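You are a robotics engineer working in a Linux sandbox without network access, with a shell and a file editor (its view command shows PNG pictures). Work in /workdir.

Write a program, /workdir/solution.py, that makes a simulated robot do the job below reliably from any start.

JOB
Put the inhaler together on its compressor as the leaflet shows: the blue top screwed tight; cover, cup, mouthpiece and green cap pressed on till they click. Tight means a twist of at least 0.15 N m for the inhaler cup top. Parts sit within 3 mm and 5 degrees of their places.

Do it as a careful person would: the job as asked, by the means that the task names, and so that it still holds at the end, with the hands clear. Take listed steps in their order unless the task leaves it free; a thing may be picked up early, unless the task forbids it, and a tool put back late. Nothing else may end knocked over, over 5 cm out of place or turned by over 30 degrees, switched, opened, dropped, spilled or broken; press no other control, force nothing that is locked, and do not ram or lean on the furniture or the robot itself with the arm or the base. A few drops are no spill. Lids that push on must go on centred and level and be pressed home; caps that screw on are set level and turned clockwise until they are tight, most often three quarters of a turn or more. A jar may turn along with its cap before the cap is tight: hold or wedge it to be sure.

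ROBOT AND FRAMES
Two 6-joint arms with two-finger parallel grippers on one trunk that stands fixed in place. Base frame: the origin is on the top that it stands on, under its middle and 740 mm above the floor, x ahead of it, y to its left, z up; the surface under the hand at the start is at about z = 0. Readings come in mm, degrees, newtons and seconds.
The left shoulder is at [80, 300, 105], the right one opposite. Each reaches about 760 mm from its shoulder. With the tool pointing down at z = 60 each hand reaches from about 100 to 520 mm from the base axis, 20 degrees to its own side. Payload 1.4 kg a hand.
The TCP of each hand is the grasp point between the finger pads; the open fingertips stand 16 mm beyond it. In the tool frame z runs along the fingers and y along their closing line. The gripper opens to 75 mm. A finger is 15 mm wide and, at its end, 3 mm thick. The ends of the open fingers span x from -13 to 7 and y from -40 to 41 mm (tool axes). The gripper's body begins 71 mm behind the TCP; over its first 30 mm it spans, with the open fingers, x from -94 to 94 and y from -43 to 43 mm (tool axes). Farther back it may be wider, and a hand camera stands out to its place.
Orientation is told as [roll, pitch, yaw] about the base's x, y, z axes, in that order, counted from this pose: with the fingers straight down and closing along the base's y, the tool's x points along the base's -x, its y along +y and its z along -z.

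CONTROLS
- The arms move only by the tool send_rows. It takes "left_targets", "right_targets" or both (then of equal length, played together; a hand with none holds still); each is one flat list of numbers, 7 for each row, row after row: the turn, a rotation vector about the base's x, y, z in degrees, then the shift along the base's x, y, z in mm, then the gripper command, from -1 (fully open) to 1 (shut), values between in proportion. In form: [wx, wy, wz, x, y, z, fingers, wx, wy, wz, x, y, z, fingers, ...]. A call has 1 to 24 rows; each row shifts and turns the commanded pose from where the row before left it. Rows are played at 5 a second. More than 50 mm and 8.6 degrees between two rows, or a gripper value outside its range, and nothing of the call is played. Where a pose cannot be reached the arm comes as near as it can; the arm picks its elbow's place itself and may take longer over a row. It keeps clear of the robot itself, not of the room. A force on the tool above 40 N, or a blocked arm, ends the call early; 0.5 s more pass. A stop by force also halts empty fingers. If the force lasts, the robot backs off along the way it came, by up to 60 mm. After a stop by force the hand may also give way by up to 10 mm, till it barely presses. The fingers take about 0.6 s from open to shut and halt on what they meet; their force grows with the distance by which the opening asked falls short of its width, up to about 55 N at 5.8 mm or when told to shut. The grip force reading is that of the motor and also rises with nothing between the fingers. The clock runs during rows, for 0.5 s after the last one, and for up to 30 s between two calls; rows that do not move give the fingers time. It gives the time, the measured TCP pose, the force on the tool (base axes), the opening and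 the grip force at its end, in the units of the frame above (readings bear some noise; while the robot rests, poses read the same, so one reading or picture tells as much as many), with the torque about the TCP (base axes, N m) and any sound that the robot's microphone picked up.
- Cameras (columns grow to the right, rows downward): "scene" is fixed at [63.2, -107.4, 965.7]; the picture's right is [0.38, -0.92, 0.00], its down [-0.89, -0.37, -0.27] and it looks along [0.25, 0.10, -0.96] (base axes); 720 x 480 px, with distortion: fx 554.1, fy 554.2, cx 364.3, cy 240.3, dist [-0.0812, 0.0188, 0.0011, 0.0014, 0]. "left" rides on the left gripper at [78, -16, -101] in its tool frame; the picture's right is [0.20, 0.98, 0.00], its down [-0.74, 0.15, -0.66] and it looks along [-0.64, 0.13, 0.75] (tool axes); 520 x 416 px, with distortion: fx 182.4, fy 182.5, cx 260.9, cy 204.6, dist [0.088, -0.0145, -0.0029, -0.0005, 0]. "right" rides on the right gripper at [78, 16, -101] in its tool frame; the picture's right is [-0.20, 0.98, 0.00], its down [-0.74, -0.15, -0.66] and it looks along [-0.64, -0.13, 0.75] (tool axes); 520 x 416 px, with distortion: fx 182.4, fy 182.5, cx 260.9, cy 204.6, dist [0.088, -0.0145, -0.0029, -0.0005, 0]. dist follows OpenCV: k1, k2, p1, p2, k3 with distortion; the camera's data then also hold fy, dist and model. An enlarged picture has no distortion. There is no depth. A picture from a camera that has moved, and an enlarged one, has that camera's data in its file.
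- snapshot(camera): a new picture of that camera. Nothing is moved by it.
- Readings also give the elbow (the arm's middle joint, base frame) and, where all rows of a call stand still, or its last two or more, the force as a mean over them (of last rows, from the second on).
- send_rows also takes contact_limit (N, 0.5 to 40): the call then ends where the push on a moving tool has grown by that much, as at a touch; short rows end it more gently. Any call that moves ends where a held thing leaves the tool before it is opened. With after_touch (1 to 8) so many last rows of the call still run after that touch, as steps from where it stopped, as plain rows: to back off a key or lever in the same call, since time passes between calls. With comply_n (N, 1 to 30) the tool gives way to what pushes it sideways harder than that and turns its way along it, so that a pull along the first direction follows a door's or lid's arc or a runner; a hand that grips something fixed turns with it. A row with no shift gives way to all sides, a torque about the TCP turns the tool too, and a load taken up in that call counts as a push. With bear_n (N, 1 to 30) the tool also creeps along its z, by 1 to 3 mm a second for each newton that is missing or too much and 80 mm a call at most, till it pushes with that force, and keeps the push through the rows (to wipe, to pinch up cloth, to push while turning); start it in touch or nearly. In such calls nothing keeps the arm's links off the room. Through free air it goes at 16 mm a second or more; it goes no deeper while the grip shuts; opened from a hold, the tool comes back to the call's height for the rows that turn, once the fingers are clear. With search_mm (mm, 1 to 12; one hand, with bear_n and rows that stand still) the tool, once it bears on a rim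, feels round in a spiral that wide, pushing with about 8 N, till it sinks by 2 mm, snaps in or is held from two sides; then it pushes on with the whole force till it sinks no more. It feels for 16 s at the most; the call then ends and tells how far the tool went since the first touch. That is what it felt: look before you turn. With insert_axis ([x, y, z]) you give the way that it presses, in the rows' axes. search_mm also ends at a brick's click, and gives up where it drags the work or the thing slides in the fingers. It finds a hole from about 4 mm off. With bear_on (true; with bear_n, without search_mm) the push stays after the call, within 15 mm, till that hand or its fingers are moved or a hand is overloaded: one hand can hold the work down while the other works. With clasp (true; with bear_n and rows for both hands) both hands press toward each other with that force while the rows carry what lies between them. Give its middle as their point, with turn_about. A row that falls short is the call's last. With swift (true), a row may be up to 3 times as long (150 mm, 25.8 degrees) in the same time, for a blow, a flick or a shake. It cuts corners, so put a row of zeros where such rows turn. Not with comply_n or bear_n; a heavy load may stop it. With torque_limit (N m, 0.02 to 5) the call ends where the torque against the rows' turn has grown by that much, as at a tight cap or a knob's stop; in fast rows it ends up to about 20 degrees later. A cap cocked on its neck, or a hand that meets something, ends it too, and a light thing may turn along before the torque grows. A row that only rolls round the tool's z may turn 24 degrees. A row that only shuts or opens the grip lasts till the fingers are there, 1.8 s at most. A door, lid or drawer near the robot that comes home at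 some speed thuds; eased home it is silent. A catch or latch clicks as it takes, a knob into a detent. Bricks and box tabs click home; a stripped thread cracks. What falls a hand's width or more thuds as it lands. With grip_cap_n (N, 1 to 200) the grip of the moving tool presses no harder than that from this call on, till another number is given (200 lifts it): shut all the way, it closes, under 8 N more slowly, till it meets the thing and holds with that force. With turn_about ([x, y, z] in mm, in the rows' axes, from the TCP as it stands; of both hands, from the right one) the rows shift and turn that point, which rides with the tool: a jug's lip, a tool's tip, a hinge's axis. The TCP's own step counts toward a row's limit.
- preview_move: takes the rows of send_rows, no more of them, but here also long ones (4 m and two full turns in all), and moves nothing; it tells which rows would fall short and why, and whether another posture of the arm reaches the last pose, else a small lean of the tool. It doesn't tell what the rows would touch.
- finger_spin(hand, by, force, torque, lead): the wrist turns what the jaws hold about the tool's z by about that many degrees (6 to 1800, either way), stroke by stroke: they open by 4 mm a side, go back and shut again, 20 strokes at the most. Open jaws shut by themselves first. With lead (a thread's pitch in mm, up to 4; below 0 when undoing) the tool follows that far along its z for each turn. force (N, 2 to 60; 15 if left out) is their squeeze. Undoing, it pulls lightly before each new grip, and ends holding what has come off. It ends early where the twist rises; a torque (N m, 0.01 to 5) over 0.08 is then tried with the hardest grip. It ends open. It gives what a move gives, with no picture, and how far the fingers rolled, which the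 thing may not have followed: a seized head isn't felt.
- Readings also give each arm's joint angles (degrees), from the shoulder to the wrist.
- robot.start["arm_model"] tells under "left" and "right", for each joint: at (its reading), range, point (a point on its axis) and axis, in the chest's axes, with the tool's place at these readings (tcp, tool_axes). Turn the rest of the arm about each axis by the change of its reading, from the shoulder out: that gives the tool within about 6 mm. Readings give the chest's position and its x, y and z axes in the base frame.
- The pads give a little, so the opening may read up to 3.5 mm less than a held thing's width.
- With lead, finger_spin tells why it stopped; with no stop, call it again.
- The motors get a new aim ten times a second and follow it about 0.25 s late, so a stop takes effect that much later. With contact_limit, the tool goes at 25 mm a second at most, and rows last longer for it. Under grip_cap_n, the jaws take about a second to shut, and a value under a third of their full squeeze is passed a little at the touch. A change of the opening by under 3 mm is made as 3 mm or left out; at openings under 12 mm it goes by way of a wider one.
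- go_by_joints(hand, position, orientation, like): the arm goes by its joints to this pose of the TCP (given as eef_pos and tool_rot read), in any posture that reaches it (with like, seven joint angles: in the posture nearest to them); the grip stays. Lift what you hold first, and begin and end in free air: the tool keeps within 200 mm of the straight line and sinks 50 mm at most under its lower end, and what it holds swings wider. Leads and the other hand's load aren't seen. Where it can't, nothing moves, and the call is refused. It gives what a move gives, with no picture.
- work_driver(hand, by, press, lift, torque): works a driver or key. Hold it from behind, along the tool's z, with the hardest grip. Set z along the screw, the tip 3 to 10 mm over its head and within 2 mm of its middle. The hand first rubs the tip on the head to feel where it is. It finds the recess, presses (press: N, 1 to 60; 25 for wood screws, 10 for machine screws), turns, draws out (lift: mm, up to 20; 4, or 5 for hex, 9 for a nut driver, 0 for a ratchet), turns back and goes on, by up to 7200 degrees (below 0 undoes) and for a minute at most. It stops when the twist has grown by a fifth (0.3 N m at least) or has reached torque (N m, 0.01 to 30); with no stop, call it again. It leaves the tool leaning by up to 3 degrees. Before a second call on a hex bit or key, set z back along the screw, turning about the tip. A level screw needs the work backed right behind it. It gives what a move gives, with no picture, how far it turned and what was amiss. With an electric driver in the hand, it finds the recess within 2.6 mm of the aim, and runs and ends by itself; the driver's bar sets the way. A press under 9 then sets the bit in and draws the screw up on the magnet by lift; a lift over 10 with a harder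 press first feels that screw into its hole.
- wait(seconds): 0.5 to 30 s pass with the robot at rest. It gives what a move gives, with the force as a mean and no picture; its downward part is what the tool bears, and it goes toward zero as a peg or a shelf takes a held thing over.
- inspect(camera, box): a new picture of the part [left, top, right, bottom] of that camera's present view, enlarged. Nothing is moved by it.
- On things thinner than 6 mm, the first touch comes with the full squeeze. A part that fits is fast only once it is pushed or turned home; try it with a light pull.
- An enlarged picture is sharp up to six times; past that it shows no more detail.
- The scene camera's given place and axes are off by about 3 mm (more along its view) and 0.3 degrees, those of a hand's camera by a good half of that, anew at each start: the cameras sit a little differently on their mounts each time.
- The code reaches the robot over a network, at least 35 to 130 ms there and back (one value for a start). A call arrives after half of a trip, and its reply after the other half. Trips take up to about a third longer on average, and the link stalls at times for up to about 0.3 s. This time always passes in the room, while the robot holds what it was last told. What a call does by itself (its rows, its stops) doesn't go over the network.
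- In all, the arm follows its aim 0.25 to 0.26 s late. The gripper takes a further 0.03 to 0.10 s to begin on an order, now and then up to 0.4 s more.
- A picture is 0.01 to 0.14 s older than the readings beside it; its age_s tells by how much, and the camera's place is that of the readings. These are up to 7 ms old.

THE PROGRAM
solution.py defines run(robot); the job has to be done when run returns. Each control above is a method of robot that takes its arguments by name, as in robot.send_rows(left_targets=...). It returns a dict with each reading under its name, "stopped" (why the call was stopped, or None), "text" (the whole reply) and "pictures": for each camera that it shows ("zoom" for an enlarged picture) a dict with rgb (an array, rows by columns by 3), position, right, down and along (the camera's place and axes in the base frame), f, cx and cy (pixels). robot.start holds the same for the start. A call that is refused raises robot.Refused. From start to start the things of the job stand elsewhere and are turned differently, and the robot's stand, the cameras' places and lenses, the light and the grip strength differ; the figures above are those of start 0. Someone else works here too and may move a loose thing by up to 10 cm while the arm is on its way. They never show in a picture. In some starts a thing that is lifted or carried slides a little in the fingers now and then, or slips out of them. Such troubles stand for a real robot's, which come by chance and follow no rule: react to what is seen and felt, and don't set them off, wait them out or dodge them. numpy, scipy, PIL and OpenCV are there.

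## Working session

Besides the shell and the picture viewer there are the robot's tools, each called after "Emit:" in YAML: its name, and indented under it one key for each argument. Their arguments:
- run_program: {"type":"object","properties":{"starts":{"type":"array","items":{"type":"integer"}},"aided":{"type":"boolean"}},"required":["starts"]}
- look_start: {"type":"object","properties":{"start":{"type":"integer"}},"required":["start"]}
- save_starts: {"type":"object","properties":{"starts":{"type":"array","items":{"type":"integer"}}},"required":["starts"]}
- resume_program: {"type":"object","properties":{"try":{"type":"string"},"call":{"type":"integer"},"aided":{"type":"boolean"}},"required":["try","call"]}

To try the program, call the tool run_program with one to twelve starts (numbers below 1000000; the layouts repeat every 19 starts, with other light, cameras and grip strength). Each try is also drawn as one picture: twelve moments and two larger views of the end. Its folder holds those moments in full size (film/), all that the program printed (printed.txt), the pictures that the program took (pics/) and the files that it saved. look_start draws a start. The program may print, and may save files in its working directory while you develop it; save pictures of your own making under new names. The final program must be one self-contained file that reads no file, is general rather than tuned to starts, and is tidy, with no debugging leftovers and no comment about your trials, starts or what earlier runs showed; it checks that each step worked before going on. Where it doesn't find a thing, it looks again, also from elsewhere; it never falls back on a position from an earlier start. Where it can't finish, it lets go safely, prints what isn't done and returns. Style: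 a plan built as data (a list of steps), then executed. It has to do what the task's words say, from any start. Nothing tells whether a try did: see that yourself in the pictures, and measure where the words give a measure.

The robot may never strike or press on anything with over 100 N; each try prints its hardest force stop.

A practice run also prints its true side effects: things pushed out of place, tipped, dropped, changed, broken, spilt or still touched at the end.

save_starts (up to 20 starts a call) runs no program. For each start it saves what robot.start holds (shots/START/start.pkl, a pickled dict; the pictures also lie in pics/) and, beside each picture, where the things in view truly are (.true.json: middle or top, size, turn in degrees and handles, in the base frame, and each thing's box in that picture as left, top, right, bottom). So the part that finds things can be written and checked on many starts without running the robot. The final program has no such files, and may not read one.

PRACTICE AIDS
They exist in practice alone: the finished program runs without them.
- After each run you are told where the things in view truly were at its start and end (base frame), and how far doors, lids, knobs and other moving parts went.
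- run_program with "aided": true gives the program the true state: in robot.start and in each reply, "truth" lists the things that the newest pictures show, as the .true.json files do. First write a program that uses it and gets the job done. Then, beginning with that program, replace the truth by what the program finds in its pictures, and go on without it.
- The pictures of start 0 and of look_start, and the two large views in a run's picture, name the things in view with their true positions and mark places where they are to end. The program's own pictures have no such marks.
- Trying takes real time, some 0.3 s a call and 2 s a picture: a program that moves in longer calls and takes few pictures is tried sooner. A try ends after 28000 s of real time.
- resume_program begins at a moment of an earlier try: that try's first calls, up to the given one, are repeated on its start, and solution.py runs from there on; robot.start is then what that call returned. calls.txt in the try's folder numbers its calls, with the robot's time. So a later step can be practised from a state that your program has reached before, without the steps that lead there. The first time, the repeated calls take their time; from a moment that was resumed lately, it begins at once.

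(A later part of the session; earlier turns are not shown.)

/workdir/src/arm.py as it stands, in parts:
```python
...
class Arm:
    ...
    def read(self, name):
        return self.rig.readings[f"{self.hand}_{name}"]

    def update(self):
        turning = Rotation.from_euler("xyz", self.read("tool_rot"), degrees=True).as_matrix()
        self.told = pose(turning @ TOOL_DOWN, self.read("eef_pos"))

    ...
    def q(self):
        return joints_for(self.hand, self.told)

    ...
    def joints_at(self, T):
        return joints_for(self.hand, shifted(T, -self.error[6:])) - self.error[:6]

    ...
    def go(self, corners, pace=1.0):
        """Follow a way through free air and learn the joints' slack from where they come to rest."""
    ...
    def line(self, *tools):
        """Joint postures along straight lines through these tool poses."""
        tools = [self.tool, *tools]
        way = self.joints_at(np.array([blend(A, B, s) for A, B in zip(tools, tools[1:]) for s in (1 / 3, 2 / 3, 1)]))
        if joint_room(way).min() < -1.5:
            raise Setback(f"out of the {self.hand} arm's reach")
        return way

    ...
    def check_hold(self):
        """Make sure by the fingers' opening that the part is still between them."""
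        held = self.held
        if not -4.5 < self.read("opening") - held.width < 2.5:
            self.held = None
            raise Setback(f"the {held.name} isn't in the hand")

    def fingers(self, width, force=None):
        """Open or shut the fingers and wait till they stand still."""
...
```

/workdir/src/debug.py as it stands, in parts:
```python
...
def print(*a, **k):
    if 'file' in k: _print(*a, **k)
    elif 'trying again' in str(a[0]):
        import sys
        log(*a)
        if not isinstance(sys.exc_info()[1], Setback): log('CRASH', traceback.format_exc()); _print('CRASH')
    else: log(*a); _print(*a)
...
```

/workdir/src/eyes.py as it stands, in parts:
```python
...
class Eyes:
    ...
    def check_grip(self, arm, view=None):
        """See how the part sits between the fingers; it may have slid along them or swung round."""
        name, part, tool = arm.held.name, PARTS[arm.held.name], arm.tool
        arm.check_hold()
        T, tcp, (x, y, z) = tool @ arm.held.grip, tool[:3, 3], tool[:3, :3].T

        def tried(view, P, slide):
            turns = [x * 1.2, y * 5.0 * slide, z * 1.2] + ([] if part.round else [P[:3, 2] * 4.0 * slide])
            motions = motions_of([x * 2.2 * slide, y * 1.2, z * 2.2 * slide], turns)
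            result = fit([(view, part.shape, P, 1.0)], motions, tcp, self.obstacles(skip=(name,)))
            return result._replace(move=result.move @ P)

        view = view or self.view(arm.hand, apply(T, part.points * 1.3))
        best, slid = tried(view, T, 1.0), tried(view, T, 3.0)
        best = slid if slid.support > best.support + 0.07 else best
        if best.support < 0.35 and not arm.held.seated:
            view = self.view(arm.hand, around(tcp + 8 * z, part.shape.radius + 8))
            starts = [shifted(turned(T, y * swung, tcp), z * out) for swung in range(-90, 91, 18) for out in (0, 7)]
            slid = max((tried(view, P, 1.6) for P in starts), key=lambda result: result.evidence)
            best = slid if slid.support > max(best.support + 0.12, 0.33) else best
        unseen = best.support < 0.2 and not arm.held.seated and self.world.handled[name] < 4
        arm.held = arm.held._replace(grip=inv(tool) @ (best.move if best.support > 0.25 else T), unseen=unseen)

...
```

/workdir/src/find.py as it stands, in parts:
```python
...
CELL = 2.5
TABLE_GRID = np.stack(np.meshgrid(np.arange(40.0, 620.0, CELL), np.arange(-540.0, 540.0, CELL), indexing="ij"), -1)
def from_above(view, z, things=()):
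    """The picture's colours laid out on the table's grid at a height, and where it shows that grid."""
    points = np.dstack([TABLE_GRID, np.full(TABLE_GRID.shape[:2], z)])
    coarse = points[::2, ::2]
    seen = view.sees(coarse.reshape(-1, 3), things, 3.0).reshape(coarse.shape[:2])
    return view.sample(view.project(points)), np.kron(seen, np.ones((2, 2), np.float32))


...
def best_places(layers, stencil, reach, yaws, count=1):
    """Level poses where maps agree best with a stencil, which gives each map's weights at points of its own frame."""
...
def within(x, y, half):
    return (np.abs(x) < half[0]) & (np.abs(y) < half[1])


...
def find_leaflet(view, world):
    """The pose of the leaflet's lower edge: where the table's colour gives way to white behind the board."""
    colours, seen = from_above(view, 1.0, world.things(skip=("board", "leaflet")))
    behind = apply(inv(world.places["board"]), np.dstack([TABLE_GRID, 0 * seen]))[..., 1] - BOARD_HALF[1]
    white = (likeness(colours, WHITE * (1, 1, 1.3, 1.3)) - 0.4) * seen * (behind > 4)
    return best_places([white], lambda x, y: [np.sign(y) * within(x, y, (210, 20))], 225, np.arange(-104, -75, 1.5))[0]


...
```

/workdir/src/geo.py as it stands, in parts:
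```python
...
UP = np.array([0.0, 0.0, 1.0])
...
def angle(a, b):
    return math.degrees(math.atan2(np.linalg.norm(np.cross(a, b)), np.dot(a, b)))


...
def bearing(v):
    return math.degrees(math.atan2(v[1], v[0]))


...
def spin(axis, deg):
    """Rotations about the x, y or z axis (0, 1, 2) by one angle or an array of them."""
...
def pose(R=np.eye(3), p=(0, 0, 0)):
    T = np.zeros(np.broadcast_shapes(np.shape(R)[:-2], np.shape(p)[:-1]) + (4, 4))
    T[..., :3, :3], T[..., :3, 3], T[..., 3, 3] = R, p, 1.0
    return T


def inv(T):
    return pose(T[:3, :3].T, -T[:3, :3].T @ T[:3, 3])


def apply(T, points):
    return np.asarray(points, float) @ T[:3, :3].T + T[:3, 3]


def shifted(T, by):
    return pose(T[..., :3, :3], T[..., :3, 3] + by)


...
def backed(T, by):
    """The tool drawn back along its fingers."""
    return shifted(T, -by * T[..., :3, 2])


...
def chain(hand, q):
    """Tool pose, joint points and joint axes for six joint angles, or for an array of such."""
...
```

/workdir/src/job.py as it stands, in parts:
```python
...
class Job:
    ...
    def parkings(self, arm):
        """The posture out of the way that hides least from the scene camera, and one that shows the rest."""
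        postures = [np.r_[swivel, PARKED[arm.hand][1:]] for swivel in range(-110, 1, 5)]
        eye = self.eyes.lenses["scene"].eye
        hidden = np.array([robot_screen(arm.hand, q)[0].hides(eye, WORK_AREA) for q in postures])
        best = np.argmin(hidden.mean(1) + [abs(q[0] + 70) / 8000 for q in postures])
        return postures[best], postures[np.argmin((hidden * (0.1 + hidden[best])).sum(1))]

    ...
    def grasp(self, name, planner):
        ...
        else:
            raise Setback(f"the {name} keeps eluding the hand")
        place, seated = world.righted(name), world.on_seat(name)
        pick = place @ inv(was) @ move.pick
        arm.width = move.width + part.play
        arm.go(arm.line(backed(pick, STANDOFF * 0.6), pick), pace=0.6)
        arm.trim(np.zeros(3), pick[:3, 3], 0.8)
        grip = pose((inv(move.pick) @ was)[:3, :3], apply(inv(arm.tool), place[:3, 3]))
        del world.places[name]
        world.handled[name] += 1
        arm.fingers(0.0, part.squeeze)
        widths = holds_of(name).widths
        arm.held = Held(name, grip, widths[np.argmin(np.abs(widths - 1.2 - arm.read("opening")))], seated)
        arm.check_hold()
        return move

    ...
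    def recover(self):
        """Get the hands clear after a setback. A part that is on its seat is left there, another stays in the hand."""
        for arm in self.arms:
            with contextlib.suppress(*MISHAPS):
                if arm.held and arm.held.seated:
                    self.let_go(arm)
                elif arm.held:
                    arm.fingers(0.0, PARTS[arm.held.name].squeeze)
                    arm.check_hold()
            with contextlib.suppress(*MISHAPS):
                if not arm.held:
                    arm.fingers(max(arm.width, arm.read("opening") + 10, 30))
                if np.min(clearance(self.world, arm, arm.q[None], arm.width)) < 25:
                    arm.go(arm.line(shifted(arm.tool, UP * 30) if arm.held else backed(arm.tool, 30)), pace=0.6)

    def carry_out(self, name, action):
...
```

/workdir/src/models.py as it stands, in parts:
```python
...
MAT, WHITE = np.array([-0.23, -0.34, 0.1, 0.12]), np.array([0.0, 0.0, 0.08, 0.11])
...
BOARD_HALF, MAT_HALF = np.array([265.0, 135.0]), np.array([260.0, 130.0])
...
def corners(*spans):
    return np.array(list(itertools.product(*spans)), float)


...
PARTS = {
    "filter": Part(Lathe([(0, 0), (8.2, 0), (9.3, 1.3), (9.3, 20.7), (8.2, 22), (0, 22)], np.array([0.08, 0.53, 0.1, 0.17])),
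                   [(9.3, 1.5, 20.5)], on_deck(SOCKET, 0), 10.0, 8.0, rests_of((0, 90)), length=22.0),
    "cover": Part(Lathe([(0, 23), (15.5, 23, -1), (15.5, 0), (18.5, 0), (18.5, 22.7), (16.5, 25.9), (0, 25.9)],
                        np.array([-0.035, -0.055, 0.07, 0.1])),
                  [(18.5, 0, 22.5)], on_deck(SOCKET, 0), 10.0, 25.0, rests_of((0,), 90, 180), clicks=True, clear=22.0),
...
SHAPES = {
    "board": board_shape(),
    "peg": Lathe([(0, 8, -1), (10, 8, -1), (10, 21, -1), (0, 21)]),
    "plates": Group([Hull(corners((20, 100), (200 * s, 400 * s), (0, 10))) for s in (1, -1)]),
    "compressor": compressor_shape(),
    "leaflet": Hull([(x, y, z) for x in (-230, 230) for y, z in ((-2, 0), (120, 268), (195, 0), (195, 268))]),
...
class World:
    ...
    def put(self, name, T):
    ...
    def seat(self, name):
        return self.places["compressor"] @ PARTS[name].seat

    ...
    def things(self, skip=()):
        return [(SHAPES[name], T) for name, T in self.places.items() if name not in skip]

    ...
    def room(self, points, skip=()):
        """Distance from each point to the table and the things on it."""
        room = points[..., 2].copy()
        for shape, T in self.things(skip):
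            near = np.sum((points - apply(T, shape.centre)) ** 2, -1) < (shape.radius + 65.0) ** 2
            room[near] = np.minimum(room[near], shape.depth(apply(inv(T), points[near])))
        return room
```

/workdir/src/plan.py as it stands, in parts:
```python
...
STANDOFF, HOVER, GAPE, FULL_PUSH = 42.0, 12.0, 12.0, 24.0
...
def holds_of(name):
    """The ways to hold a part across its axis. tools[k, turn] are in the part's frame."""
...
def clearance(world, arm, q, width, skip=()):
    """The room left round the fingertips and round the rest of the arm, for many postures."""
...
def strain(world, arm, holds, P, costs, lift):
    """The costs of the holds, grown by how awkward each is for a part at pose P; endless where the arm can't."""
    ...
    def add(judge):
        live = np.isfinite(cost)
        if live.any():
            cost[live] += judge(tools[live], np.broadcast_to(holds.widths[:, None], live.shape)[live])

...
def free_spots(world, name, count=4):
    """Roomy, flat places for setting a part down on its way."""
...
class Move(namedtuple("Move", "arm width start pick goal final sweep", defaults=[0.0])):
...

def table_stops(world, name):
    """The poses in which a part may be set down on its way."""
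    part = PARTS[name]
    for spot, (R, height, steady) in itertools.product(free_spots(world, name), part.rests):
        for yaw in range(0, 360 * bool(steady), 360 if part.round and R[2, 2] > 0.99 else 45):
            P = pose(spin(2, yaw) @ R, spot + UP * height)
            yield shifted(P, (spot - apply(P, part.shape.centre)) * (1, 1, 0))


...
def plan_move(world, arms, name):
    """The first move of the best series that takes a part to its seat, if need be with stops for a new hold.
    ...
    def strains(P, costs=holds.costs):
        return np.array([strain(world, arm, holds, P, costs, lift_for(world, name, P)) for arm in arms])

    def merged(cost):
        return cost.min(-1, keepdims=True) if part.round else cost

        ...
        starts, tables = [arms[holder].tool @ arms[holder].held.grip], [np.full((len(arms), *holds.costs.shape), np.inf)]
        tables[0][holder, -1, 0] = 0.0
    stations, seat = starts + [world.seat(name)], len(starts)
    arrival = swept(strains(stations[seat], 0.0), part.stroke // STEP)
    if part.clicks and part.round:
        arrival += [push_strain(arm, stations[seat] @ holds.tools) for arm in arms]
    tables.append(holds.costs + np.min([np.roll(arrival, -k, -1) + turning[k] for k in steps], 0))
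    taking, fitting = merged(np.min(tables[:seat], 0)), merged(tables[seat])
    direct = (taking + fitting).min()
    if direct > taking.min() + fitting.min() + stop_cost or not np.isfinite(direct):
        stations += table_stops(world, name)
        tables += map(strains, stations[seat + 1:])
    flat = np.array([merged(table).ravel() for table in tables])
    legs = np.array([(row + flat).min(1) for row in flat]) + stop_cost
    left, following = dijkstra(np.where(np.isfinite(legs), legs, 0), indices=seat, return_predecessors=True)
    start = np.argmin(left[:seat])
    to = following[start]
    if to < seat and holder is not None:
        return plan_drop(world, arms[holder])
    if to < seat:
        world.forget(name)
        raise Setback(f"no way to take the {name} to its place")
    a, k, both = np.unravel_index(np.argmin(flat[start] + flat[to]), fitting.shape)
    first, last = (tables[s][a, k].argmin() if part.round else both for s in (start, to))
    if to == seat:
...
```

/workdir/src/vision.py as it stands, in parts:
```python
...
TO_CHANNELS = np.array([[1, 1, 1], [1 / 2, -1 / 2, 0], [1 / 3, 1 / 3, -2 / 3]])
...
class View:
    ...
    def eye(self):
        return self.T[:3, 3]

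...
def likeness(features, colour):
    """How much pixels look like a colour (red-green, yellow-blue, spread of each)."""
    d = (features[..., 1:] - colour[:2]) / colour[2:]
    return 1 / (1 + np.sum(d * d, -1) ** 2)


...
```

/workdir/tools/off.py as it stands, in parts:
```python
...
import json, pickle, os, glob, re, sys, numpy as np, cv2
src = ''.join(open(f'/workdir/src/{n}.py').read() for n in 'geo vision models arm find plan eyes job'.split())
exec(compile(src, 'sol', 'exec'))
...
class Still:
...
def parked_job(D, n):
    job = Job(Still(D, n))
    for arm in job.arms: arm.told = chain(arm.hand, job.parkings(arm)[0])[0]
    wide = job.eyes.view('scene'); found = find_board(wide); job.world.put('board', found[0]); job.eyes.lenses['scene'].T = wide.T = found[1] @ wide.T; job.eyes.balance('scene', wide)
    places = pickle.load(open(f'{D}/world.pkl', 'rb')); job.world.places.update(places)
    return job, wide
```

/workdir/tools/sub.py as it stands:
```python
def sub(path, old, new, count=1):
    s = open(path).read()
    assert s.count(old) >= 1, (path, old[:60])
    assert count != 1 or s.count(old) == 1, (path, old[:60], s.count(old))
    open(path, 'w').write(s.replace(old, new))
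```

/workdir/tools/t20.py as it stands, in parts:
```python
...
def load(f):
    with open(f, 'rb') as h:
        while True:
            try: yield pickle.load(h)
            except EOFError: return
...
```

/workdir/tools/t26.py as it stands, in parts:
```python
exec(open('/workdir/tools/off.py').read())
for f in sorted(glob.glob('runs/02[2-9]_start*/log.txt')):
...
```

View /tmp/m.jpg

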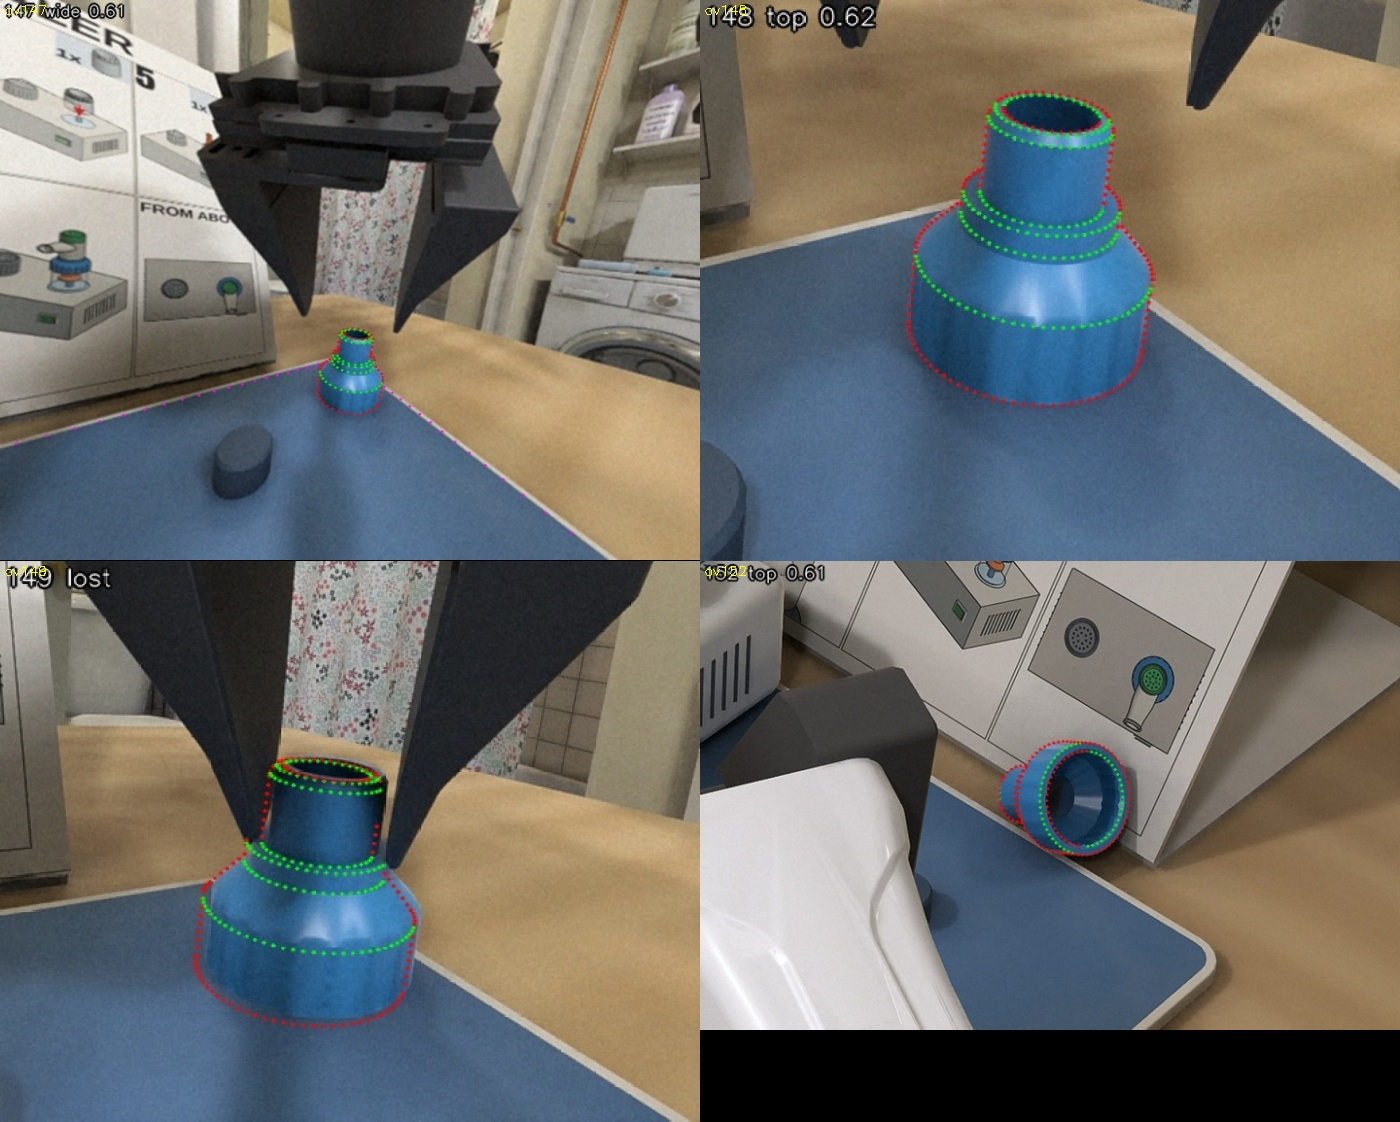

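```bash
cd /workdir && cat > /tmp/ed2.py <<'E'
exec(open('/workdir/tools/sub.py').read())
A, P, Y, J, M = (f'/workdir/src/{n}.py' for n in 'arm plan eyes job models'.split())
sub(J, '''        del world.places[name]
        world.handled[name] += 1
        arm.fingers(0.0, part.squeeze)
''', '''        world.handled[name] += 1
        world.doubted.add(name)
        arm.fingers(0.0, part.squeeze)
''')
sub(J, '''        arm.check_hold()
        return move
''', '''        arm.check_hold()
        del world.places[name]
        return move
''')
sub(J, '''                if np.min(clearance(self.world, arm, arm.q[None], arm.width)) < 25:
                    arm.go(arm.line(shifted(arm.tool, UP * 30) if arm.held else backed(arm.tool, 30)), pace=0.6)
''', '''                if np.any(np.less(clearance(self.world, arm, arm.q[None], arm.width), [[60], [20]])):
                    arm.go(arm.line(shifted(arm.tool, UP * 30) if arm.held else backed(arm.tool, STANDOFF)), pace=0.6)
''')
E
python /tmp/ed2.py; cat > tools/t27.py <<'E'
exec(open('/workdir/tools/off.py').read())
D = 'runs/026_start59'
job = Job(Still(D)); W = job.world
for arm in job.arms: arm.told = chain(arm.hand, job.parkings(arm)[0])[0]
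W.places.update(pickle.load(open(f'{D}/world.pkl', 'rb')))
W.fitted = ['filter', 'cover', 'cup', 'cone']
for n in W.fitted: W.places[n] = W.seat(n)
print('leaflet', W.places['leaflet'][:3, 3], bearing(W.places['leaflet'][:3, 0]), 'board', W.places['board'][:3, 3])
R = spin(2, 83) @ spin(1, 123); P = pose(R, np.array([484.5, -70.3, 18.1]) - R @ PARTS['top'].shape.centre); W.put('top', P); P = W.places['top']
print('room of the part', W.room(apply(P, PARTS['top'].points), ('top',)).min())
W.shunned = [np.eye(4)]
holds = holds_of('top')
for skip in ((), ('leaflet',), ('board',), ('leaflet', 'board')):
    keep = {n: W.places[n] for n in skip}
    for n in skip: W.places[n] = shifted(keep[n], UP * -500) if n == 'board' else shifted(keep[n], (500, 0, 0))
    for arm in job.arms:
        c = strain(W, arm, holds, P, holds.costs, 25.0); print(skip, arm.hand, np.isfinite(c).sum(), c.min())
    W.places.update(keep)
E
python tools/t27.py
```

```text
leaflet [527.5 135.    0. ] -90.5 board [330.56  90.03   0.  ]
room of the part -0.6999999999999993
() left 13 4.694843298669303
() right 516 0.08027460806116224
('leaflet',) left 18 4.694843298669303
('leaflet',) right 573 0.04359739032465289
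('board',) left 20 3.5163787947052025
('board',) right 836 0.08027460806116224
('leaflet', 'board') left 25 3.5163787947052025
('leaflet', 'board') right 895 0.04359739032465289
```

```bash
cd /workdir && cat > /tmp/ed3.py <<'E'
exec(open('/workdir/tools/sub.py').read())
A, P, Y, J, M = (f'/workdir/src/{n}.py' for n in 'arm plan eyes job models'.split())
sub(P, '''def table_stops(world, name):
    """The poses in which a part may be set down on its way."""
    part = PARTS[name]
    for spot, (R, height, steady) in itertools.product(free_spots(world, name), part.rests):
        for yaw in range(0, 360 * bool(steady), 360 if part.round and R[2, 2] > 0.99 else 45):
''', '''def table_stops(world, name, rests):
    """The poses in which a part may be set down on its way, in these ways to lie."""
    part = PARTS[name]
    for spot, (R, height, _) in itertools.product(free_spots(world, name), rests):
        for yaw in range(0, 360, 360 if part.round and abs(R[2, 2]) > 0.99 else 45):
''')
sub(P, '''    direct = (taking + fitting).min()
    if direct > taking.min() + fitting.min() + stop_cost or not np.isfinite(direct):
        stations += table_stops(world, name)
        tables += map(strains, stations[seat + 1:])
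    flat = np.array([merged(table).ravel() for table in tables])
    legs = np.array([(row + flat).min(1) for row in flat]) + stop_cost
    left, following = dijkstra(np.where(np.isfinite(legs), legs, 0), indices=seat, return_predecessors=True)
    start = np.argmin(left[:seat])
''', '''    steady, others = ([rest for rest in part.rests if rest[2] == likely] for likely in (1.0, 0.0))
    for rests, bearable in (([], taking.min() + fitting.min() + 2 * stop_cost), (steady, np.inf), (others, np.inf)):
        stations += table_stops(world, name, rests)
        tables += [strains(P) for P in stations[len(tables):]]
        flat = np.array([merged(table).ravel() for table in tables])
        legs = np.array([(row + flat).min(1) for row in flat]) + stop_cost
        left, following = dijkstra(np.where(np.isfinite(legs), legs, 0), indices=seat, return_predecessors=True)
        if left[:seat].min() < bearable:
            break
    start = np.argmin(left[:seat])
''')
E
python /tmp/ed3.py; cat >> tools/t27.py <<'E'
import time
for i in range(4):
    t = time.time(); m = plan_move(W, job.arms, 'top'); print(m.arm.hand, m.final, m.goal[:3, 3], angle(m.goal[:3, 2], UP), bearing(m.goal[:3, 2]), m.arm.joints_at(m.pick), time.time() - t); W.put('top', m.goal)
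    if m.final: break
E
python tools/t27.py | tail -4; cat > tools/t28.py <<'E'
exec(open('/workdir/tools/off.py').read())
for D in sorted(glob.glob('runs/02[4-9]_start*')):
    S = D.split('start')[1]; t = None
    for f in glob.glob(f'shots/{S}/pics/000_*.true.json'):
        j = json.load(open(f)); j = j if isinstance(j, list) else j.get('things', j)
        t = next((o for o in j if 'leaflet' in o['name']), t)
    try: L = pickle.load(open(f'{D}/world.pkl', 'rb'))['leaflet']
    except Exception: continue
    if t: print(D, apply(inv(L), t['centre']) - (0, 96.5, 133), round(bearing(L[:3, 0]) - t['yaw'], 1))
E
python tools/t28.py
```

```text
('leaflet', 'board') left 25 3.5163787947052025
('leaflet', 'board') right 895 0.04359739032465289
right False [240.   128.95  29.8 ] 90.00000000000001 90.0 [ 31.79  38.84  74.1   53.18  91.04 -60.31] 35.93760371208191
left True [402.99 173.15 115.  ] 2.9464066355997318e-15 64.43494565794069 [ 11.72 -13.71 147.77  39.25  60.69 103.47] 2.0946874618530273
runs/024_start40 [ -0.24 -11.5    0.  ] -0.5
runs/024_start42 [-1.36  2.49  0.  ] 0.5
runs/024_start43 [-1.33 -0.99  0.  ] -1.0
runs/024_start46 [ 9.17 -1.42  0.  ] 0.5
runs/024_start47 [ 2.1 -2.5  0. ] -0.5
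runs/024_start48 [3.63 3.04 0.  ] 0.5
runs/026_start41 [-2.37 -1.81  0.  ] 0.5
runs/026_start49 [ 7.71 -5.43  0.  ] -0.5
runs/026_start50 [-5.72  5.62  0.  ] 0.0
runs/026_start52 [3.59 7.54 0.  ] 0.5
runs/026_start53 [-0.79 -6.    0.  ] -0.5
runs/026_start57 [  6.46 -15.18   0.  ] 5.0
runs/026_start59 [ 37.41 -28.67   0.  ] -0.5
```

```bash
cd /workdir && cat > tools/t29.py <<'E'
exec(open('/workdir/tools/off.py').read())
ims = []
for D, true in (('runs/026_start59', (595, 97, -90)), ('runs/026_start57', (614, -44, -88)), ('runs/024_start40', None)):
    n = sorted(os.path.basename(f)[:-4] for f in glob.glob(f'{D}/pics/*_scene.png'))[1]
    job, wide = parked_job(D, n); W = job.world
    colours, seen = from_above(wide, 1.0, [(SHAPES[k], W.places[k]) for k in ('compressor', 'plates', 'peg')])
    im = np.clip((np.exp(colours @ TO_CHANNELS) - 0.06) * 255, 0, 255).astype(np.uint8)[..., ::-1] * (0.4 + 0.6 * seen[..., None])
    white = likeness(colours, WHITE * (1, 1, 1.3, 1.3)) * seen
    im = np.hstack([im, np.dstack([white * 255] * 3)]).astype(np.uint8).copy()
    L = W.places['leaflet']
    for p in apply(L, corners(range(-210, 211, 10), [0], [0])): cv2.circle(im, (int((p[1] + 540) / CELL), int((p[0] - 40) / CELL)), 1, (0, 0, 255), -1)
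    ims.append(im[::-1])
cv2.imwrite('/tmp/m.jpg', cv2.resize(np.vstack(ims), None, fx=1.5, fy=1.5))
E
python tools/t29.py
```

```text
(no output)
```

View /tmp/m.jpg

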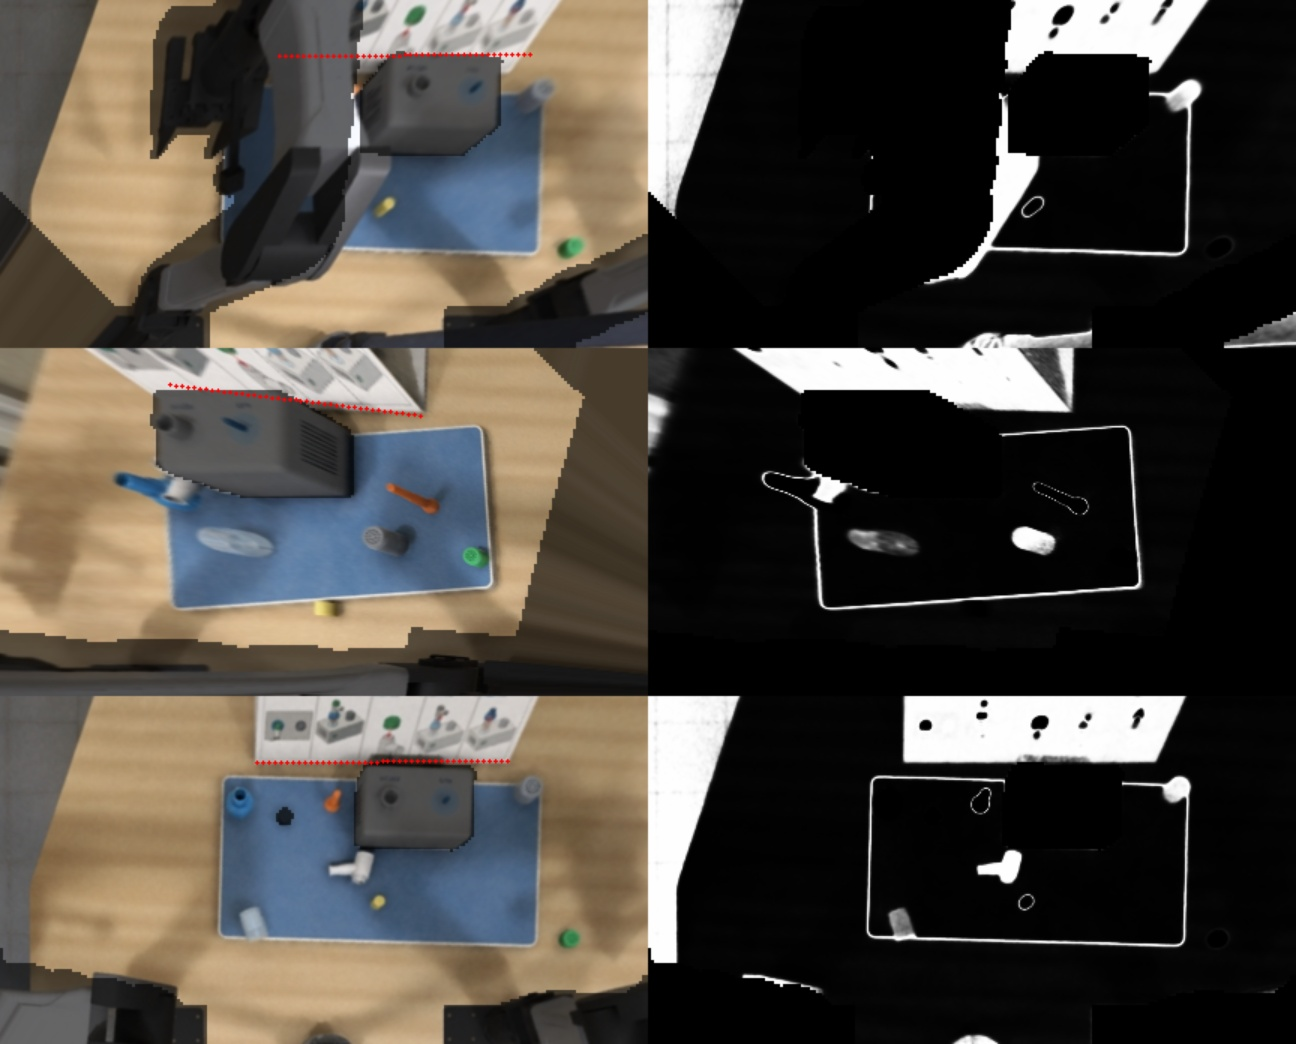

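```bash
cd /workdir && cat > tools/t30.py <<'E'
exec(open('/workdir/tools/off.py').read())
TR = {}
for S in range(78):
    for f in glob.glob(f'shots/{S}/pics/000_*.true.json'):
        j = json.load(open(f)); j = j if isinstance(j, list) else j.get('things', j)
        for o in j:
            if 'leaflet' in o['name']: TR[S % 19] = o
def new(view, world, front, hid):
    colours, seen = from_above(view, 1.0, world.things(skip=("board", "leaflet")))
    behind = apply(inv(world.places["board"]), np.dstack([TABLE_GRID, 0 * seen]))[..., 1] - BOARD_HALF[1] > 4
    white = likeness(colours, WHITE * (1, 1, 1.3, 1.3)) * seen * behind
    other = (seen - white) * behind
    def stencil(x, y):
        sheet, before = within(x, y - 10, (210, 10)), within(x, y + 22, (210, 20))
        return [sheet - front * before, 0.3 * before - sheet, hid * sheet]
    return best_places([white, other, (1 - seen) * behind], stencil, 225, np.arange(-99, -80, 1.5))[0]
for D in ['runs/022_start38', 'runs/026_start25', 'runs/026_start57', 'runs/026_start59', 'runs/026_start53', 'runs/024_start40', 'runs/026_start52', 'runs/026_start49', 'runs/024_start46', 'runs/026_start32']:
    n = sorted(os.path.basename(f)[:-4] for f in glob.glob(f'{D}/pics/*_scene.png'))[1]
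    job, wide = parked_job(D, n); W = job.world; t = TR[int(D.split('start')[1]) % 19]
    for k in PARTS: W.places.pop(k, None)
    T = pose(spin(2, t['yaw']), (*t['centre'][:2], 0)) @ pose(p=(0, -96.5, 0))
    f = lambda L: str(apply(inv(T), apply(L, [(-210, 0, 0), (210, 0, 0)]))[:, :2].round().astype(int).tolist()).ljust(28)
    print(D[5:], f(find_leaflet(wide, W)), *[f(new(wide, W, *a)) for a in ((3, 0), (3, 0.7), (6, 0.7))], flush=True)
E
python tools/t30.py
```

```text
022_start38 [[-207, 4], [213, -4]]       [[-207, 2], [213, -2]]       [[-207, 2], [213, -2]]       [[-205, 2], [215, -2]]      
026_start25 [[-222, -2], [198, -2]]      [[-217, -1], [203, 2]]       [[-217, -1], [203, 2]]       [[-710, 115], [-290, 108]]  
026_start57 [[-209, -3], [210, 33]]      [[-184, -1], [235, 29]]      [[-164, 2], [255, 20]]       [[-144, -2], [275, 27]]     
026_start59 [[-248, 31], [172, 27]]      [[-175, 34], [239, -31]]     [[-194, 29], [223, -26]]     [[-194, 29], [223, -26]]    
026_start53 [[-210, 8], [210, 4]]        [[-212, 11], [207, 1]]       [[-212, 11], [207, 1]]       [[-208, 4], [212, 4]]       
024_start40 [[-210, 13], [209, 10]]      [[-210, 12], [210, 12]]      [[-210, 12], [210, 12]]      [[-208, 9], [212, 9]]       
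026_start52 [[-213, -9], [207, -6]]      [[-213, -6], [207, -9]]      [[-213, -6], [207, -9]]      [[-215, -6], [205, -9]]     
026_start49 [[-218, 7], [201, 4]]        [[-216, 6], [204, 6]]        [[-216, 6], [204, 6]]        [[-216, 6], [204, 6]]       
024_start46 [[-218, 0], [202, 3]]        [[-218, 3], [202, 0]]        [[-218, 3], [202, 0]]        [[-218, 3], [202, 0]]       
026_start32 [[-211, 2], [209, -1]]       [[-208, 0], [212, 0]]        [[-208, 0], [212, 0]]        [[-211, 0], [209, 0]]       
```

```bash
cd /workdir && python - <<'E'
s = open('tools/t30.py').read()
a, b = s.index('def new('), s.index("for D in ['runs")
s = s[:a] + '''def new(view, world, gap_, hid):
    colours, seen = from_above(view, 1.0, world.things(skip=("board", "leaflet")))
    behind = apply(inv(world.places["board"]), np.dstack([TABLE_GRID, 0 * seen]))[..., 1] - BOARD_HALF[1]
    white = np.where(seen, likeness(colours, WHITE * (1, 1, 1.3, 1.3)) - 0.4, hid * (behind > gap_)) * (behind > 4)
    return best_places([white], lambda x, y: [np.sign(y) * within(x, y, (210, 20))], 225, np.arange(-99, -80, 1.5))[0]
''' + s[b:].replace('((3, 0), (3, 0.7), (6, 0.7))', '((15, 0.3), (15, 0.6), (20, 0.45))')
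open('tools/t30.py', 'w').write(s)
E
python tools/t30.py
```

```text
022_start38 [[-207, 4], [213, -4]]       [[-207, 2], [213, -2]]       [[-207, 2], [213, -2]]       [[-207, 2], [213, -2]]      
026_start25 [[-222, -2], [198, -2]]      [[-220, -4], [200, 0]]       [[-220, -4], [200, 0]]       [[-220, -4], [200, 0]]      
026_start57 [[-209, -3], [210, 33]]      [[-211, -2], [208, 27]]      [[-215, 10], [198, -70]]     [[-211, -2], [208, 27]]     
026_start59 [[-248, 31], [172, 27]]      [[-103, -21], [317, -11]]    [[-100, -21], [319, -11]]    [[-103, -16], [317, -6]]    
026_start53 [[-210, 8], [210, 4]]        [[-212, 11], [207, 1]]       [[-212, 11], [207, 1]]       [[-212, 11], [207, 1]]      
024_start40 [[-210, 13], [209, 10]]      [[-215, 19], [204, 9]]       [[-210, 19], [209, 9]]       [[-213, 17], [207, 6]]      
026_start52 [[-213, -9], [207, -6]]      [[-215, -6], [205, -9]]      [[-215, -6], [205, -9]]      [[-215, -6], [205, -9]]     
026_start49 [[-218, 7], [201, 4]]        [[-221, 11], [199, 0]]       [[-221, 11], [199, 0]]       [[-221, 11], [199, 0]]      
024_start46 [[-218, 0], [202, 3]]        [[-218, 3], [202, 0]]        [[-221, 6], [199, 2]]        [[-218, 3], [202, 0]]       
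026_start32 [[-211, 2], [209, -1]]       [[-216, 6], [204, -5]]       [[-216, 6], [204, -5]]       [[-216, 6], [204, -5]]      
```

```bash
cd /workdir && awk -F'[][]' '$2+0>30 && $2+0<290' runs/026_start53/log.txt | grep -v -E " wide | close " | cut -c1-170 | head -64; echo; awk -F'[][]' '$2+0>770 && $2+0<865' runs/026_start52/log.txt | grep -v -E " wide " | cut -c1-190
```

```text
[  37.4]  recognise cup 0.56 [ 266.7 -144.7   27.1] tilt 90 dir -13 1.6s ov014 cup true [265.0, -142.0, 27.0] yaw -9.0 tilt 90 z [8.0, 46.0]
[  37.4]  recognise cup 0.30 [ 44.8 220.4  19. ] tilt 90 dir 91 2.0s ov015 cup true [265.0, -142.0, 27.0] yaw -9.0 tilt 90 z [8.0, 46.0]
[  37.4]  recognise cup 0.27 [ 18.  -11.4  18.9] tilt 90 dir -1 3.2s ov016 cup true [265.0, -142.0, 27.0] yaw -9.0 tilt 90 z [8.0, 46.0]
[  37.4]  recognise cup 0.27 [397.6 301.   26.8] tilt 77 dir -130 2.5s ov017 cup true [265.0, -142.0, 27.0] yaw -9.0 tilt 90 z [8.0, 46.0]
[  37.4]  recognise cup 0.32 [ 216.  -154.7   29.4] tilt 90 dir 179 1.9s ov018 cup true [265.0, -142.0, 27.0] yaw -9.0 tilt 90 z [8.0, 46.0]
[  37.4] plan filter left final w 18.6 alpha 70 h 21 q [ 17   8 128  62  82  23] [ 27 -25 158 -22  73  -6] 12.0s
[  65.1]  recognise filter 0.61 [186.9 214.5  12.2] tilt 90 dir 5 0.2s ov020 filter true [183.0, 216.0, 9.0] yaw -84.0 tilt 90 z [-4.0, 22.0]
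[  69.3]   atpick [-0.6 -0.1  0.8] F [0.9 2.  5.3]
[  74.7]   grip filter sup 0.58/0.58/0.58 n 95 [-0.1  3.8 -1.9] [-0.7  1.6 -0.4] op 17.8 6.5 ov021
[  74.7] plan filter left via [177.8 187.8   9.3] tilt 90 w 18.6 alpha 72 h 19 q [ 16   5 125  71  82  26] [ 78  -6 142  57 105 -50] 11.7s
[  93.6]   grip filter sup 0.59/0.59/0.59 n 93 [0.1 0.1 0.2] [ 0.  -0.1 -0.1] op 17.8 6.9 ov023
[ 100.0] plan filter left final w 18.6 alpha 70 h 21 q [ 78  -5 142  58 105 -50] [ 24 -26 159 -19  70  -4] 1.9s
[ 103.3]  recognise filter 0.80 [170.5 180.9  10.7] tilt 90 dir 45 0.2s ov025 filter true [167.0, 183.0, 9.0] yaw 135.0 tilt 90 z [-1.0, 20.0]
[ 106.4]   atpick [-0.3 -0.  -1. ] F [-1.9  0.5  1.2]
[ 111.3]   grip filter sup 0.62/0.62/0.62 n 93 [1.3 2.1 0.9] [-0.3 -0.9 -0.3] op 17.6 9.7 ov026
[ 111.3] plan filter left final w 18.6 alpha 69 h 23 q [ 78  -9 139  64 105 -50] [ 15 -20 153 -13  48 -16] 10.9s
[ 128.6]   grip filter sup 0.47/0.47/0.47 n 46 [-1.3  1.7 -0.4] [-0.3 -0.2  0.1] op 17.6 9.7 
[ 128.6] seat filter miss [-1.5  1.7 64.1] tilt 1.1  ERR 0.6 -0.1 -1.3 truetilt 179
[ 135.0]   trim [-0.1 -0.2 -1. ] F [-0.8 -0.3  0.1]
[ 135.0]   grip filter sup 0.52/0.53/0.53 n 91 [-0.   0.   0.1] [ 0.1  0.1 -0.2] op 17.6 10.2 
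[ 135.0] seat filter miss [ 0.6 -1.1 15.4] tilt 0.7  ERR 2.9 -0.1 -1.0 truetilt 179
[ 140.3]   trim [-0.1 -0.1  1.2] F [-1.2  0.1  0.1]
[ 140.3]   grip filter sup 0.49/0.51/0.51 n 91 [ 0. -0. -0.] [ 0.1  0.  -0.2] op 17.6 9.9 
[ 140.3] seat filter miss [ 0.2 -1.  15.7] tilt 1.0  ERR 4.1 -0.2 -0.7 truetilt 179
[ 148.7]   trim [-0.2 -0.1  0.5] F [ 0.  -0.5  1. ]
[ 148.7]   grip filter sup 0.52/0.52/0.52 n 91 [-0.  0.  0.] [-0.  -0.   0.1] op 17.6 10.4 
[ 148.7] seat filter miss [-0.1 -0.5 15.1] tilt 1.1  ERR 3.5 -0.1 -0.3 truetilt 179
[ 150.9]   trim [ 0.3 -0.3  0.3] F [ 0.9  0.8 -0.1]
[ 150.9]   grip filter sup 0.48/0.43/0.48 n 81 [ 0.1 -0.  -0.1] [ 0.   0.1 -0. ] op 17.6 10.0 
[ 150.9] seat filter miss [ 0.  -0.7 14.9] tilt 1.2  ERR 3.8 -0.2 -0.5 truetilt 179
[ 153.1]   trim [ 0.3 -0.3  0.1] F [ 0.3  0.6 -0.5]
[ 155.4]   push dip [ 2.6 -2.1  4.6] F [-1.8  0.1  0. ] op 17.6
[ 159.2]   push stir [ 2.3 -2.3  3.3] F [ 0.6 -0.1  1.3] op 17.6
[ 161.4]   push line [ 3.2 -1.1  4.5] F [ 4.7 -3.1  0.5] op 17.6
[ 163.1]   grip filter sup 0.48/0.42/0.48 n 79 [-0.1  0.   0.1] [-0.  -0.1  0.1] op 17.6 10.1 
[ 163.1] seat filter miss [-1.8  0.2 13.3] tilt 0.2  ERR 3.7 -0.1 -1.1 truetilt 180
[ 168.5]   trim [ 0.1  0.  -1.5] F [0.1 0.8 0.5]
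[ 168.5]   grip filter sup 0.47/0.39/0.47 n 80 [-0.  0. -0.] [-0.  -0.1  0. ] op 17.6 10.5 
[ 168.5] seat filter miss [-0.   0.3 13. ] tilt 0.5  ERR 4.3 -0.9 -0.4 truetilt 180
[ 171.5]   push dip [ 2.8 -1.8  6.6] F [-0.6  0.6  1.5] op 17.6
[ 175.3]   push stir [ 2.4 -1.9  3.7] F [ 1.4 -0.1 -0.2] op 17.6
[ 177.0]   push line [ 3.1 -1.1  5. ] F [ 3.8 -2.   1.3] op 17.6
[ 178.8]   grip filter sup 0.46/0.42/0.46 n 80 [ 0. -0. -0.] [ 0.  0. -0.] op 17.6 10.1 
[ 178.8] seat filter miss [-0.4 -1.4 14. ] tilt 0.1  ERR 4.4 -0.1 -0.4 truetilt 180
[ 188.8]   trim [ 0.1  0.1 -1.9] F [0.3 0.4 0.4]
[ 188.8]   grip filter sup 0.49/0.40/0.49 n 80 [-0.   0.   0.1] [-0.  0.  0.] op 17.6 9.7 
[ 188.8] seat filter miss [ 0.1 -0.3 12.6] tilt 0.4  ERR 4.1 -0.5 -0.8 truetilt 180
[ 191.8]   push dip [ 2.8 -1.9  4.2] F [-1.2 -0.8 -0.5] op 17.6
[ 193.6]   push line [ 3.2 -1.4  4.7] F [ 4.1 -3.4  0.2] op 17.6
[ 195.4] SETBACK the filter doesn't go onto its seat
[ 195.4] filter: the filter doesn't go onto its seat; trying again
[ 200.6] plan filter left final w 18.6 alpha 69 h 22 q [ 15 -24 143   3  46 -16] [ 46 -23 155 -15 116  16] 9.7s
[ 214.2]   grip filter sup 0.49/0.49/0.49 n 46 [-0.2  0.1  0.5] [ 0.   0.  -0.1] op 17.6 10.2 
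[ 214.2] seat filter miss [ 0.3 -0.  69. ] tilt 0.5  ERR 1.3 -0.1 -0.4 truetilt 179
[ 228.0]   trim [ 0.4  0.2 -0.4] F [ 0.2 -0.1 -0.2]
[ 228.0]   grip filter sup 0.47/0.40/0.47 n 77 [ 0.2 -0.1 -0.4] [ 0.  -0.1 -0. ] op 17.6 9.6 
[ 228.0] seat filter miss [ 3.3 -0.5 16.4] tilt 0.4  ERR 3.3 -0.3 -1.0 truetilt 180
[ 233.3]   trim [-0.1 -0.3  1.3] F [ 0.   0.1 -0.6]
[ 233.3]   grip filter sup 0.46/0.41/0.46 n 77 [ 0. -0. -0.] [-0.  0.  0.] op 17.6 10.1 
[ 233.3] seat filter miss [ 3.3 -0.9 15.7] tilt 0.4  ERR 3.4 -0.7 -0.7 truetilt 179
[ 235.5]   trim [ 0.1 -0.3  0.9] F [ 0.3 -0.8 -1.7]
[ 235.5]   grip filter sup 0.48/0.40/0.48 n 78 [-0.  0. -0.] [-0. -0.  0.] op 17.6 9.6 
[ 235.5] seat filter miss [ 3.1 -1.  15.4] tilt 0.4  ERR 4.2 -0.6 -1.0 truetilt 179
[ 239.3]   trim [-0.3 -0.3  0.8] F [-0.6 -0.4 -0.8]

[ 772.8]   atpick [-1.2 -0.2 -0.1] F [ 1.4  0.4 -0.2]
[ 777.3]   grip mouthpiece sup 0.54/0.54/0.54 n 236 [0.3 1.5 1.7] [-0.1  0.4 -0.5] op 28.2 21.6 ov129
[ 784.5]   grip mouthpiece sup 0.58/0.58/0.58 n 240 [ 0.4 -0.3 -0.2] [ 0.   0.1 -0.1] op 28.2 21.8 ov131
[ 791.2] plan mouthpiece right final w 22.0 alpha 90 h 47 q [ 57   1 126  46  88 -77] [ 26   0 136 -49  30   2] 9.8s
[ 809.1]  recognise mouthpiece 0.85 [ 258.8 -110.    22.3] tilt 90 dir 136 1.1s ov133 mouthpiece true [255.0, -126.0, 20.0] yaw -134.0 tilt 90 z [2.0, 38.0]
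[ 816.1]   atpick [-0.1  0.6  0.1] F [ 1.1 -0.2  0.4]
[ 820.6]   grip mouthpiece sup 0.61/0.61/0.61 n 325 [-0.5 -0.3 -0.8] [ 0.9 -0.  -0.1] op 20.8 22.2 ov134
[ 830.6]   grip mouthpiece sup 0.44/0.44/0.44 n 202 [-0.3  0.6  0.2] [ 0.1 -0.2 -0.2] op 20.8 22.0 
[ 830.6]   close r ok sup 0.49 n 92 [ 0.7 -0.1  0.4] [-0.   0.4 -0.2] err [ 0.2  0.   0.3  3.   2.6 -2.2 -0.4  7.9 -3.1] ov136 ov137
[ 830.6]   above r ok sup 0.52 n 157 [ 0.2 -1.   0.2] [ 0.3  0.2 -0.6] err [ 0.1  0.   0.4  2.9  2.7 -2.1 -1.   7.9 -2.7] ov138
[ 830.6] seat mouthpiece miss [-8.1  1.8 24.6] tilt 1.2 yaw 1.0 ERR 0.2 -0.1 -0.1 truetilt 1 trueyaw 1.0
[ 836.4]   trim [0.  0.3 0.5] F [ 0.6 -0.3 -0.7]
[ 836.4]   grip mouthpiece sup 0.45/0.45/0.45 n 203 [-0. -0. -0.] [ 0.1 -0.1 -0. ] op 20.8 22.5 
[ 836.4]   close r ok sup 0.51 n 93 [-0.6  0.1  0.2] [-0.   0.1  0.1] err [ 0.1 -0.   0.4  2.9  2.8 -2.3 -1.   7.8 -3.3] ov140 ov141
[ 836.4]   above r ok sup 0.57 n 156 [ 0.4 -0.8 -0.3] [ 0.2  0.3 -0.2] err [ 0.  -0.   0.4  2.8  2.9 -2.2 -1.2  7.8 -3.1] ov142
[ 836.4] seat mouthpiece miss [-0.1  0.8 23. ] tilt 0.3 yaw -1.0 ERR -0.1 -0.7 -0.1 truetilt 0 trueyaw -1.0
[ 849.8]   trim [ 0.2 -0.4 -2.4] F [ 0.9  1.  -0.5]
[ 849.8]   grip mouthpiece sup 0.44/0.44/0.44 n 191 [ 0.1  0.  -0.2] [-0.1  0.2  0.1] op 20.8 21.9 
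[ 849.8]   close r ok sup 0.51 n 104 [ 0.2 -0.4  0.2] [-0.2  0.  -0. ] err [ 0.1  0.1  0.5  2.6  3.  -2.1 -1.5  7.4 -3.2] ov144 ov145
[ 849.8]   above r ok sup 0.57 n 159 [-0.  -0.4  0.4] [ 0.2  0.2 -0.2] err [ 0.1  0.1  0.5  2.5  3.  -2.1 -1.6  7.4 -3.1] ov146
[ 849.8] seat mouthpiece miss [-0.2  0.5 18.3] tilt 0.8 yaw -0.9 ERR -0.4 -0.0 0.5 truetilt 1 trueyaw -1.0
[ 855.4]   trim [-0.3  0.  -1.7] F [0.9 1.2 0.2]
[ 855.4]   grip mouthpiece sup 0.47/0.45/0.47 n 188 [-0.1  0.  -0.8] [-0.4  2.2  0.2] op 21.1 22.4 
[ 855.4]   close r ok sup 0.50 n 101 [-0.3 -0.1  0. ] [-0.1  0.1  0. ] err [ 0.1  0.1  0.4  2.5  3.  -2.  -1.6  7.3 -3.7] ov148 ov149
[ 855.4]   above r ok sup 0.52 n 157 [ 0.6 -0.1  0. ] [ 1.8 -0.  -0.6] err [ 0.1  0.1  0.5  2.2  3.2 -1.8 -1.8  7.2 -4.2] ov150
[ 855.4] seat mouthpiece miss [-0.8  0.3 19.3] tilt 2.4 yaw -0.4 ERR 0.1 -0.4 0.5 truetilt 1 trueyaw -1.0
[ 859.6]   trim [ 0.1  0.3 -0.4] F [0.4 0.  0. ]
[ 859.6]   grip mouthpiece sup 0.44/0.44/0.44 n 187 [ 0.1 -0.1  0.8] [ 0.4 -2.  -0.1] op 21.1 22.5 
[ 859.6]   close r ok sup 0.51 n 98 [ 0.3 -0.6 -0.2] [-0.1  0.  -0.1] err [ 0.2  0.   0.6  2.1  3.2 -1.7 -1.7  7.1 -4. ] ov152 ov153
[ 859.6]   above r ok sup 0.53 n 178 [-0.1 -0.5  1.1] [ 0.1  0.1 -0.1] err [ 0.2  0.1  0.6  2.   3.2 -1.7 -1.8  7.1 -3.9] ov154
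[ 859.6] seat mouthpiece miss [-0.4  2.8 20.2] tilt 1.8 yaw -0.3 ERR 0.0 -0.5 0.2 truetilt 2 trueyaw 0.0
[ 862.1]   trim [ 0.  -0.1 -0.7] F [-0.5  0.7 -2.9]
[ 862.1] SETBACK the mouthpiece can't be lined up
[ 862.1] mouthpiece: the mouthpiece can't be lined up; trying again
```

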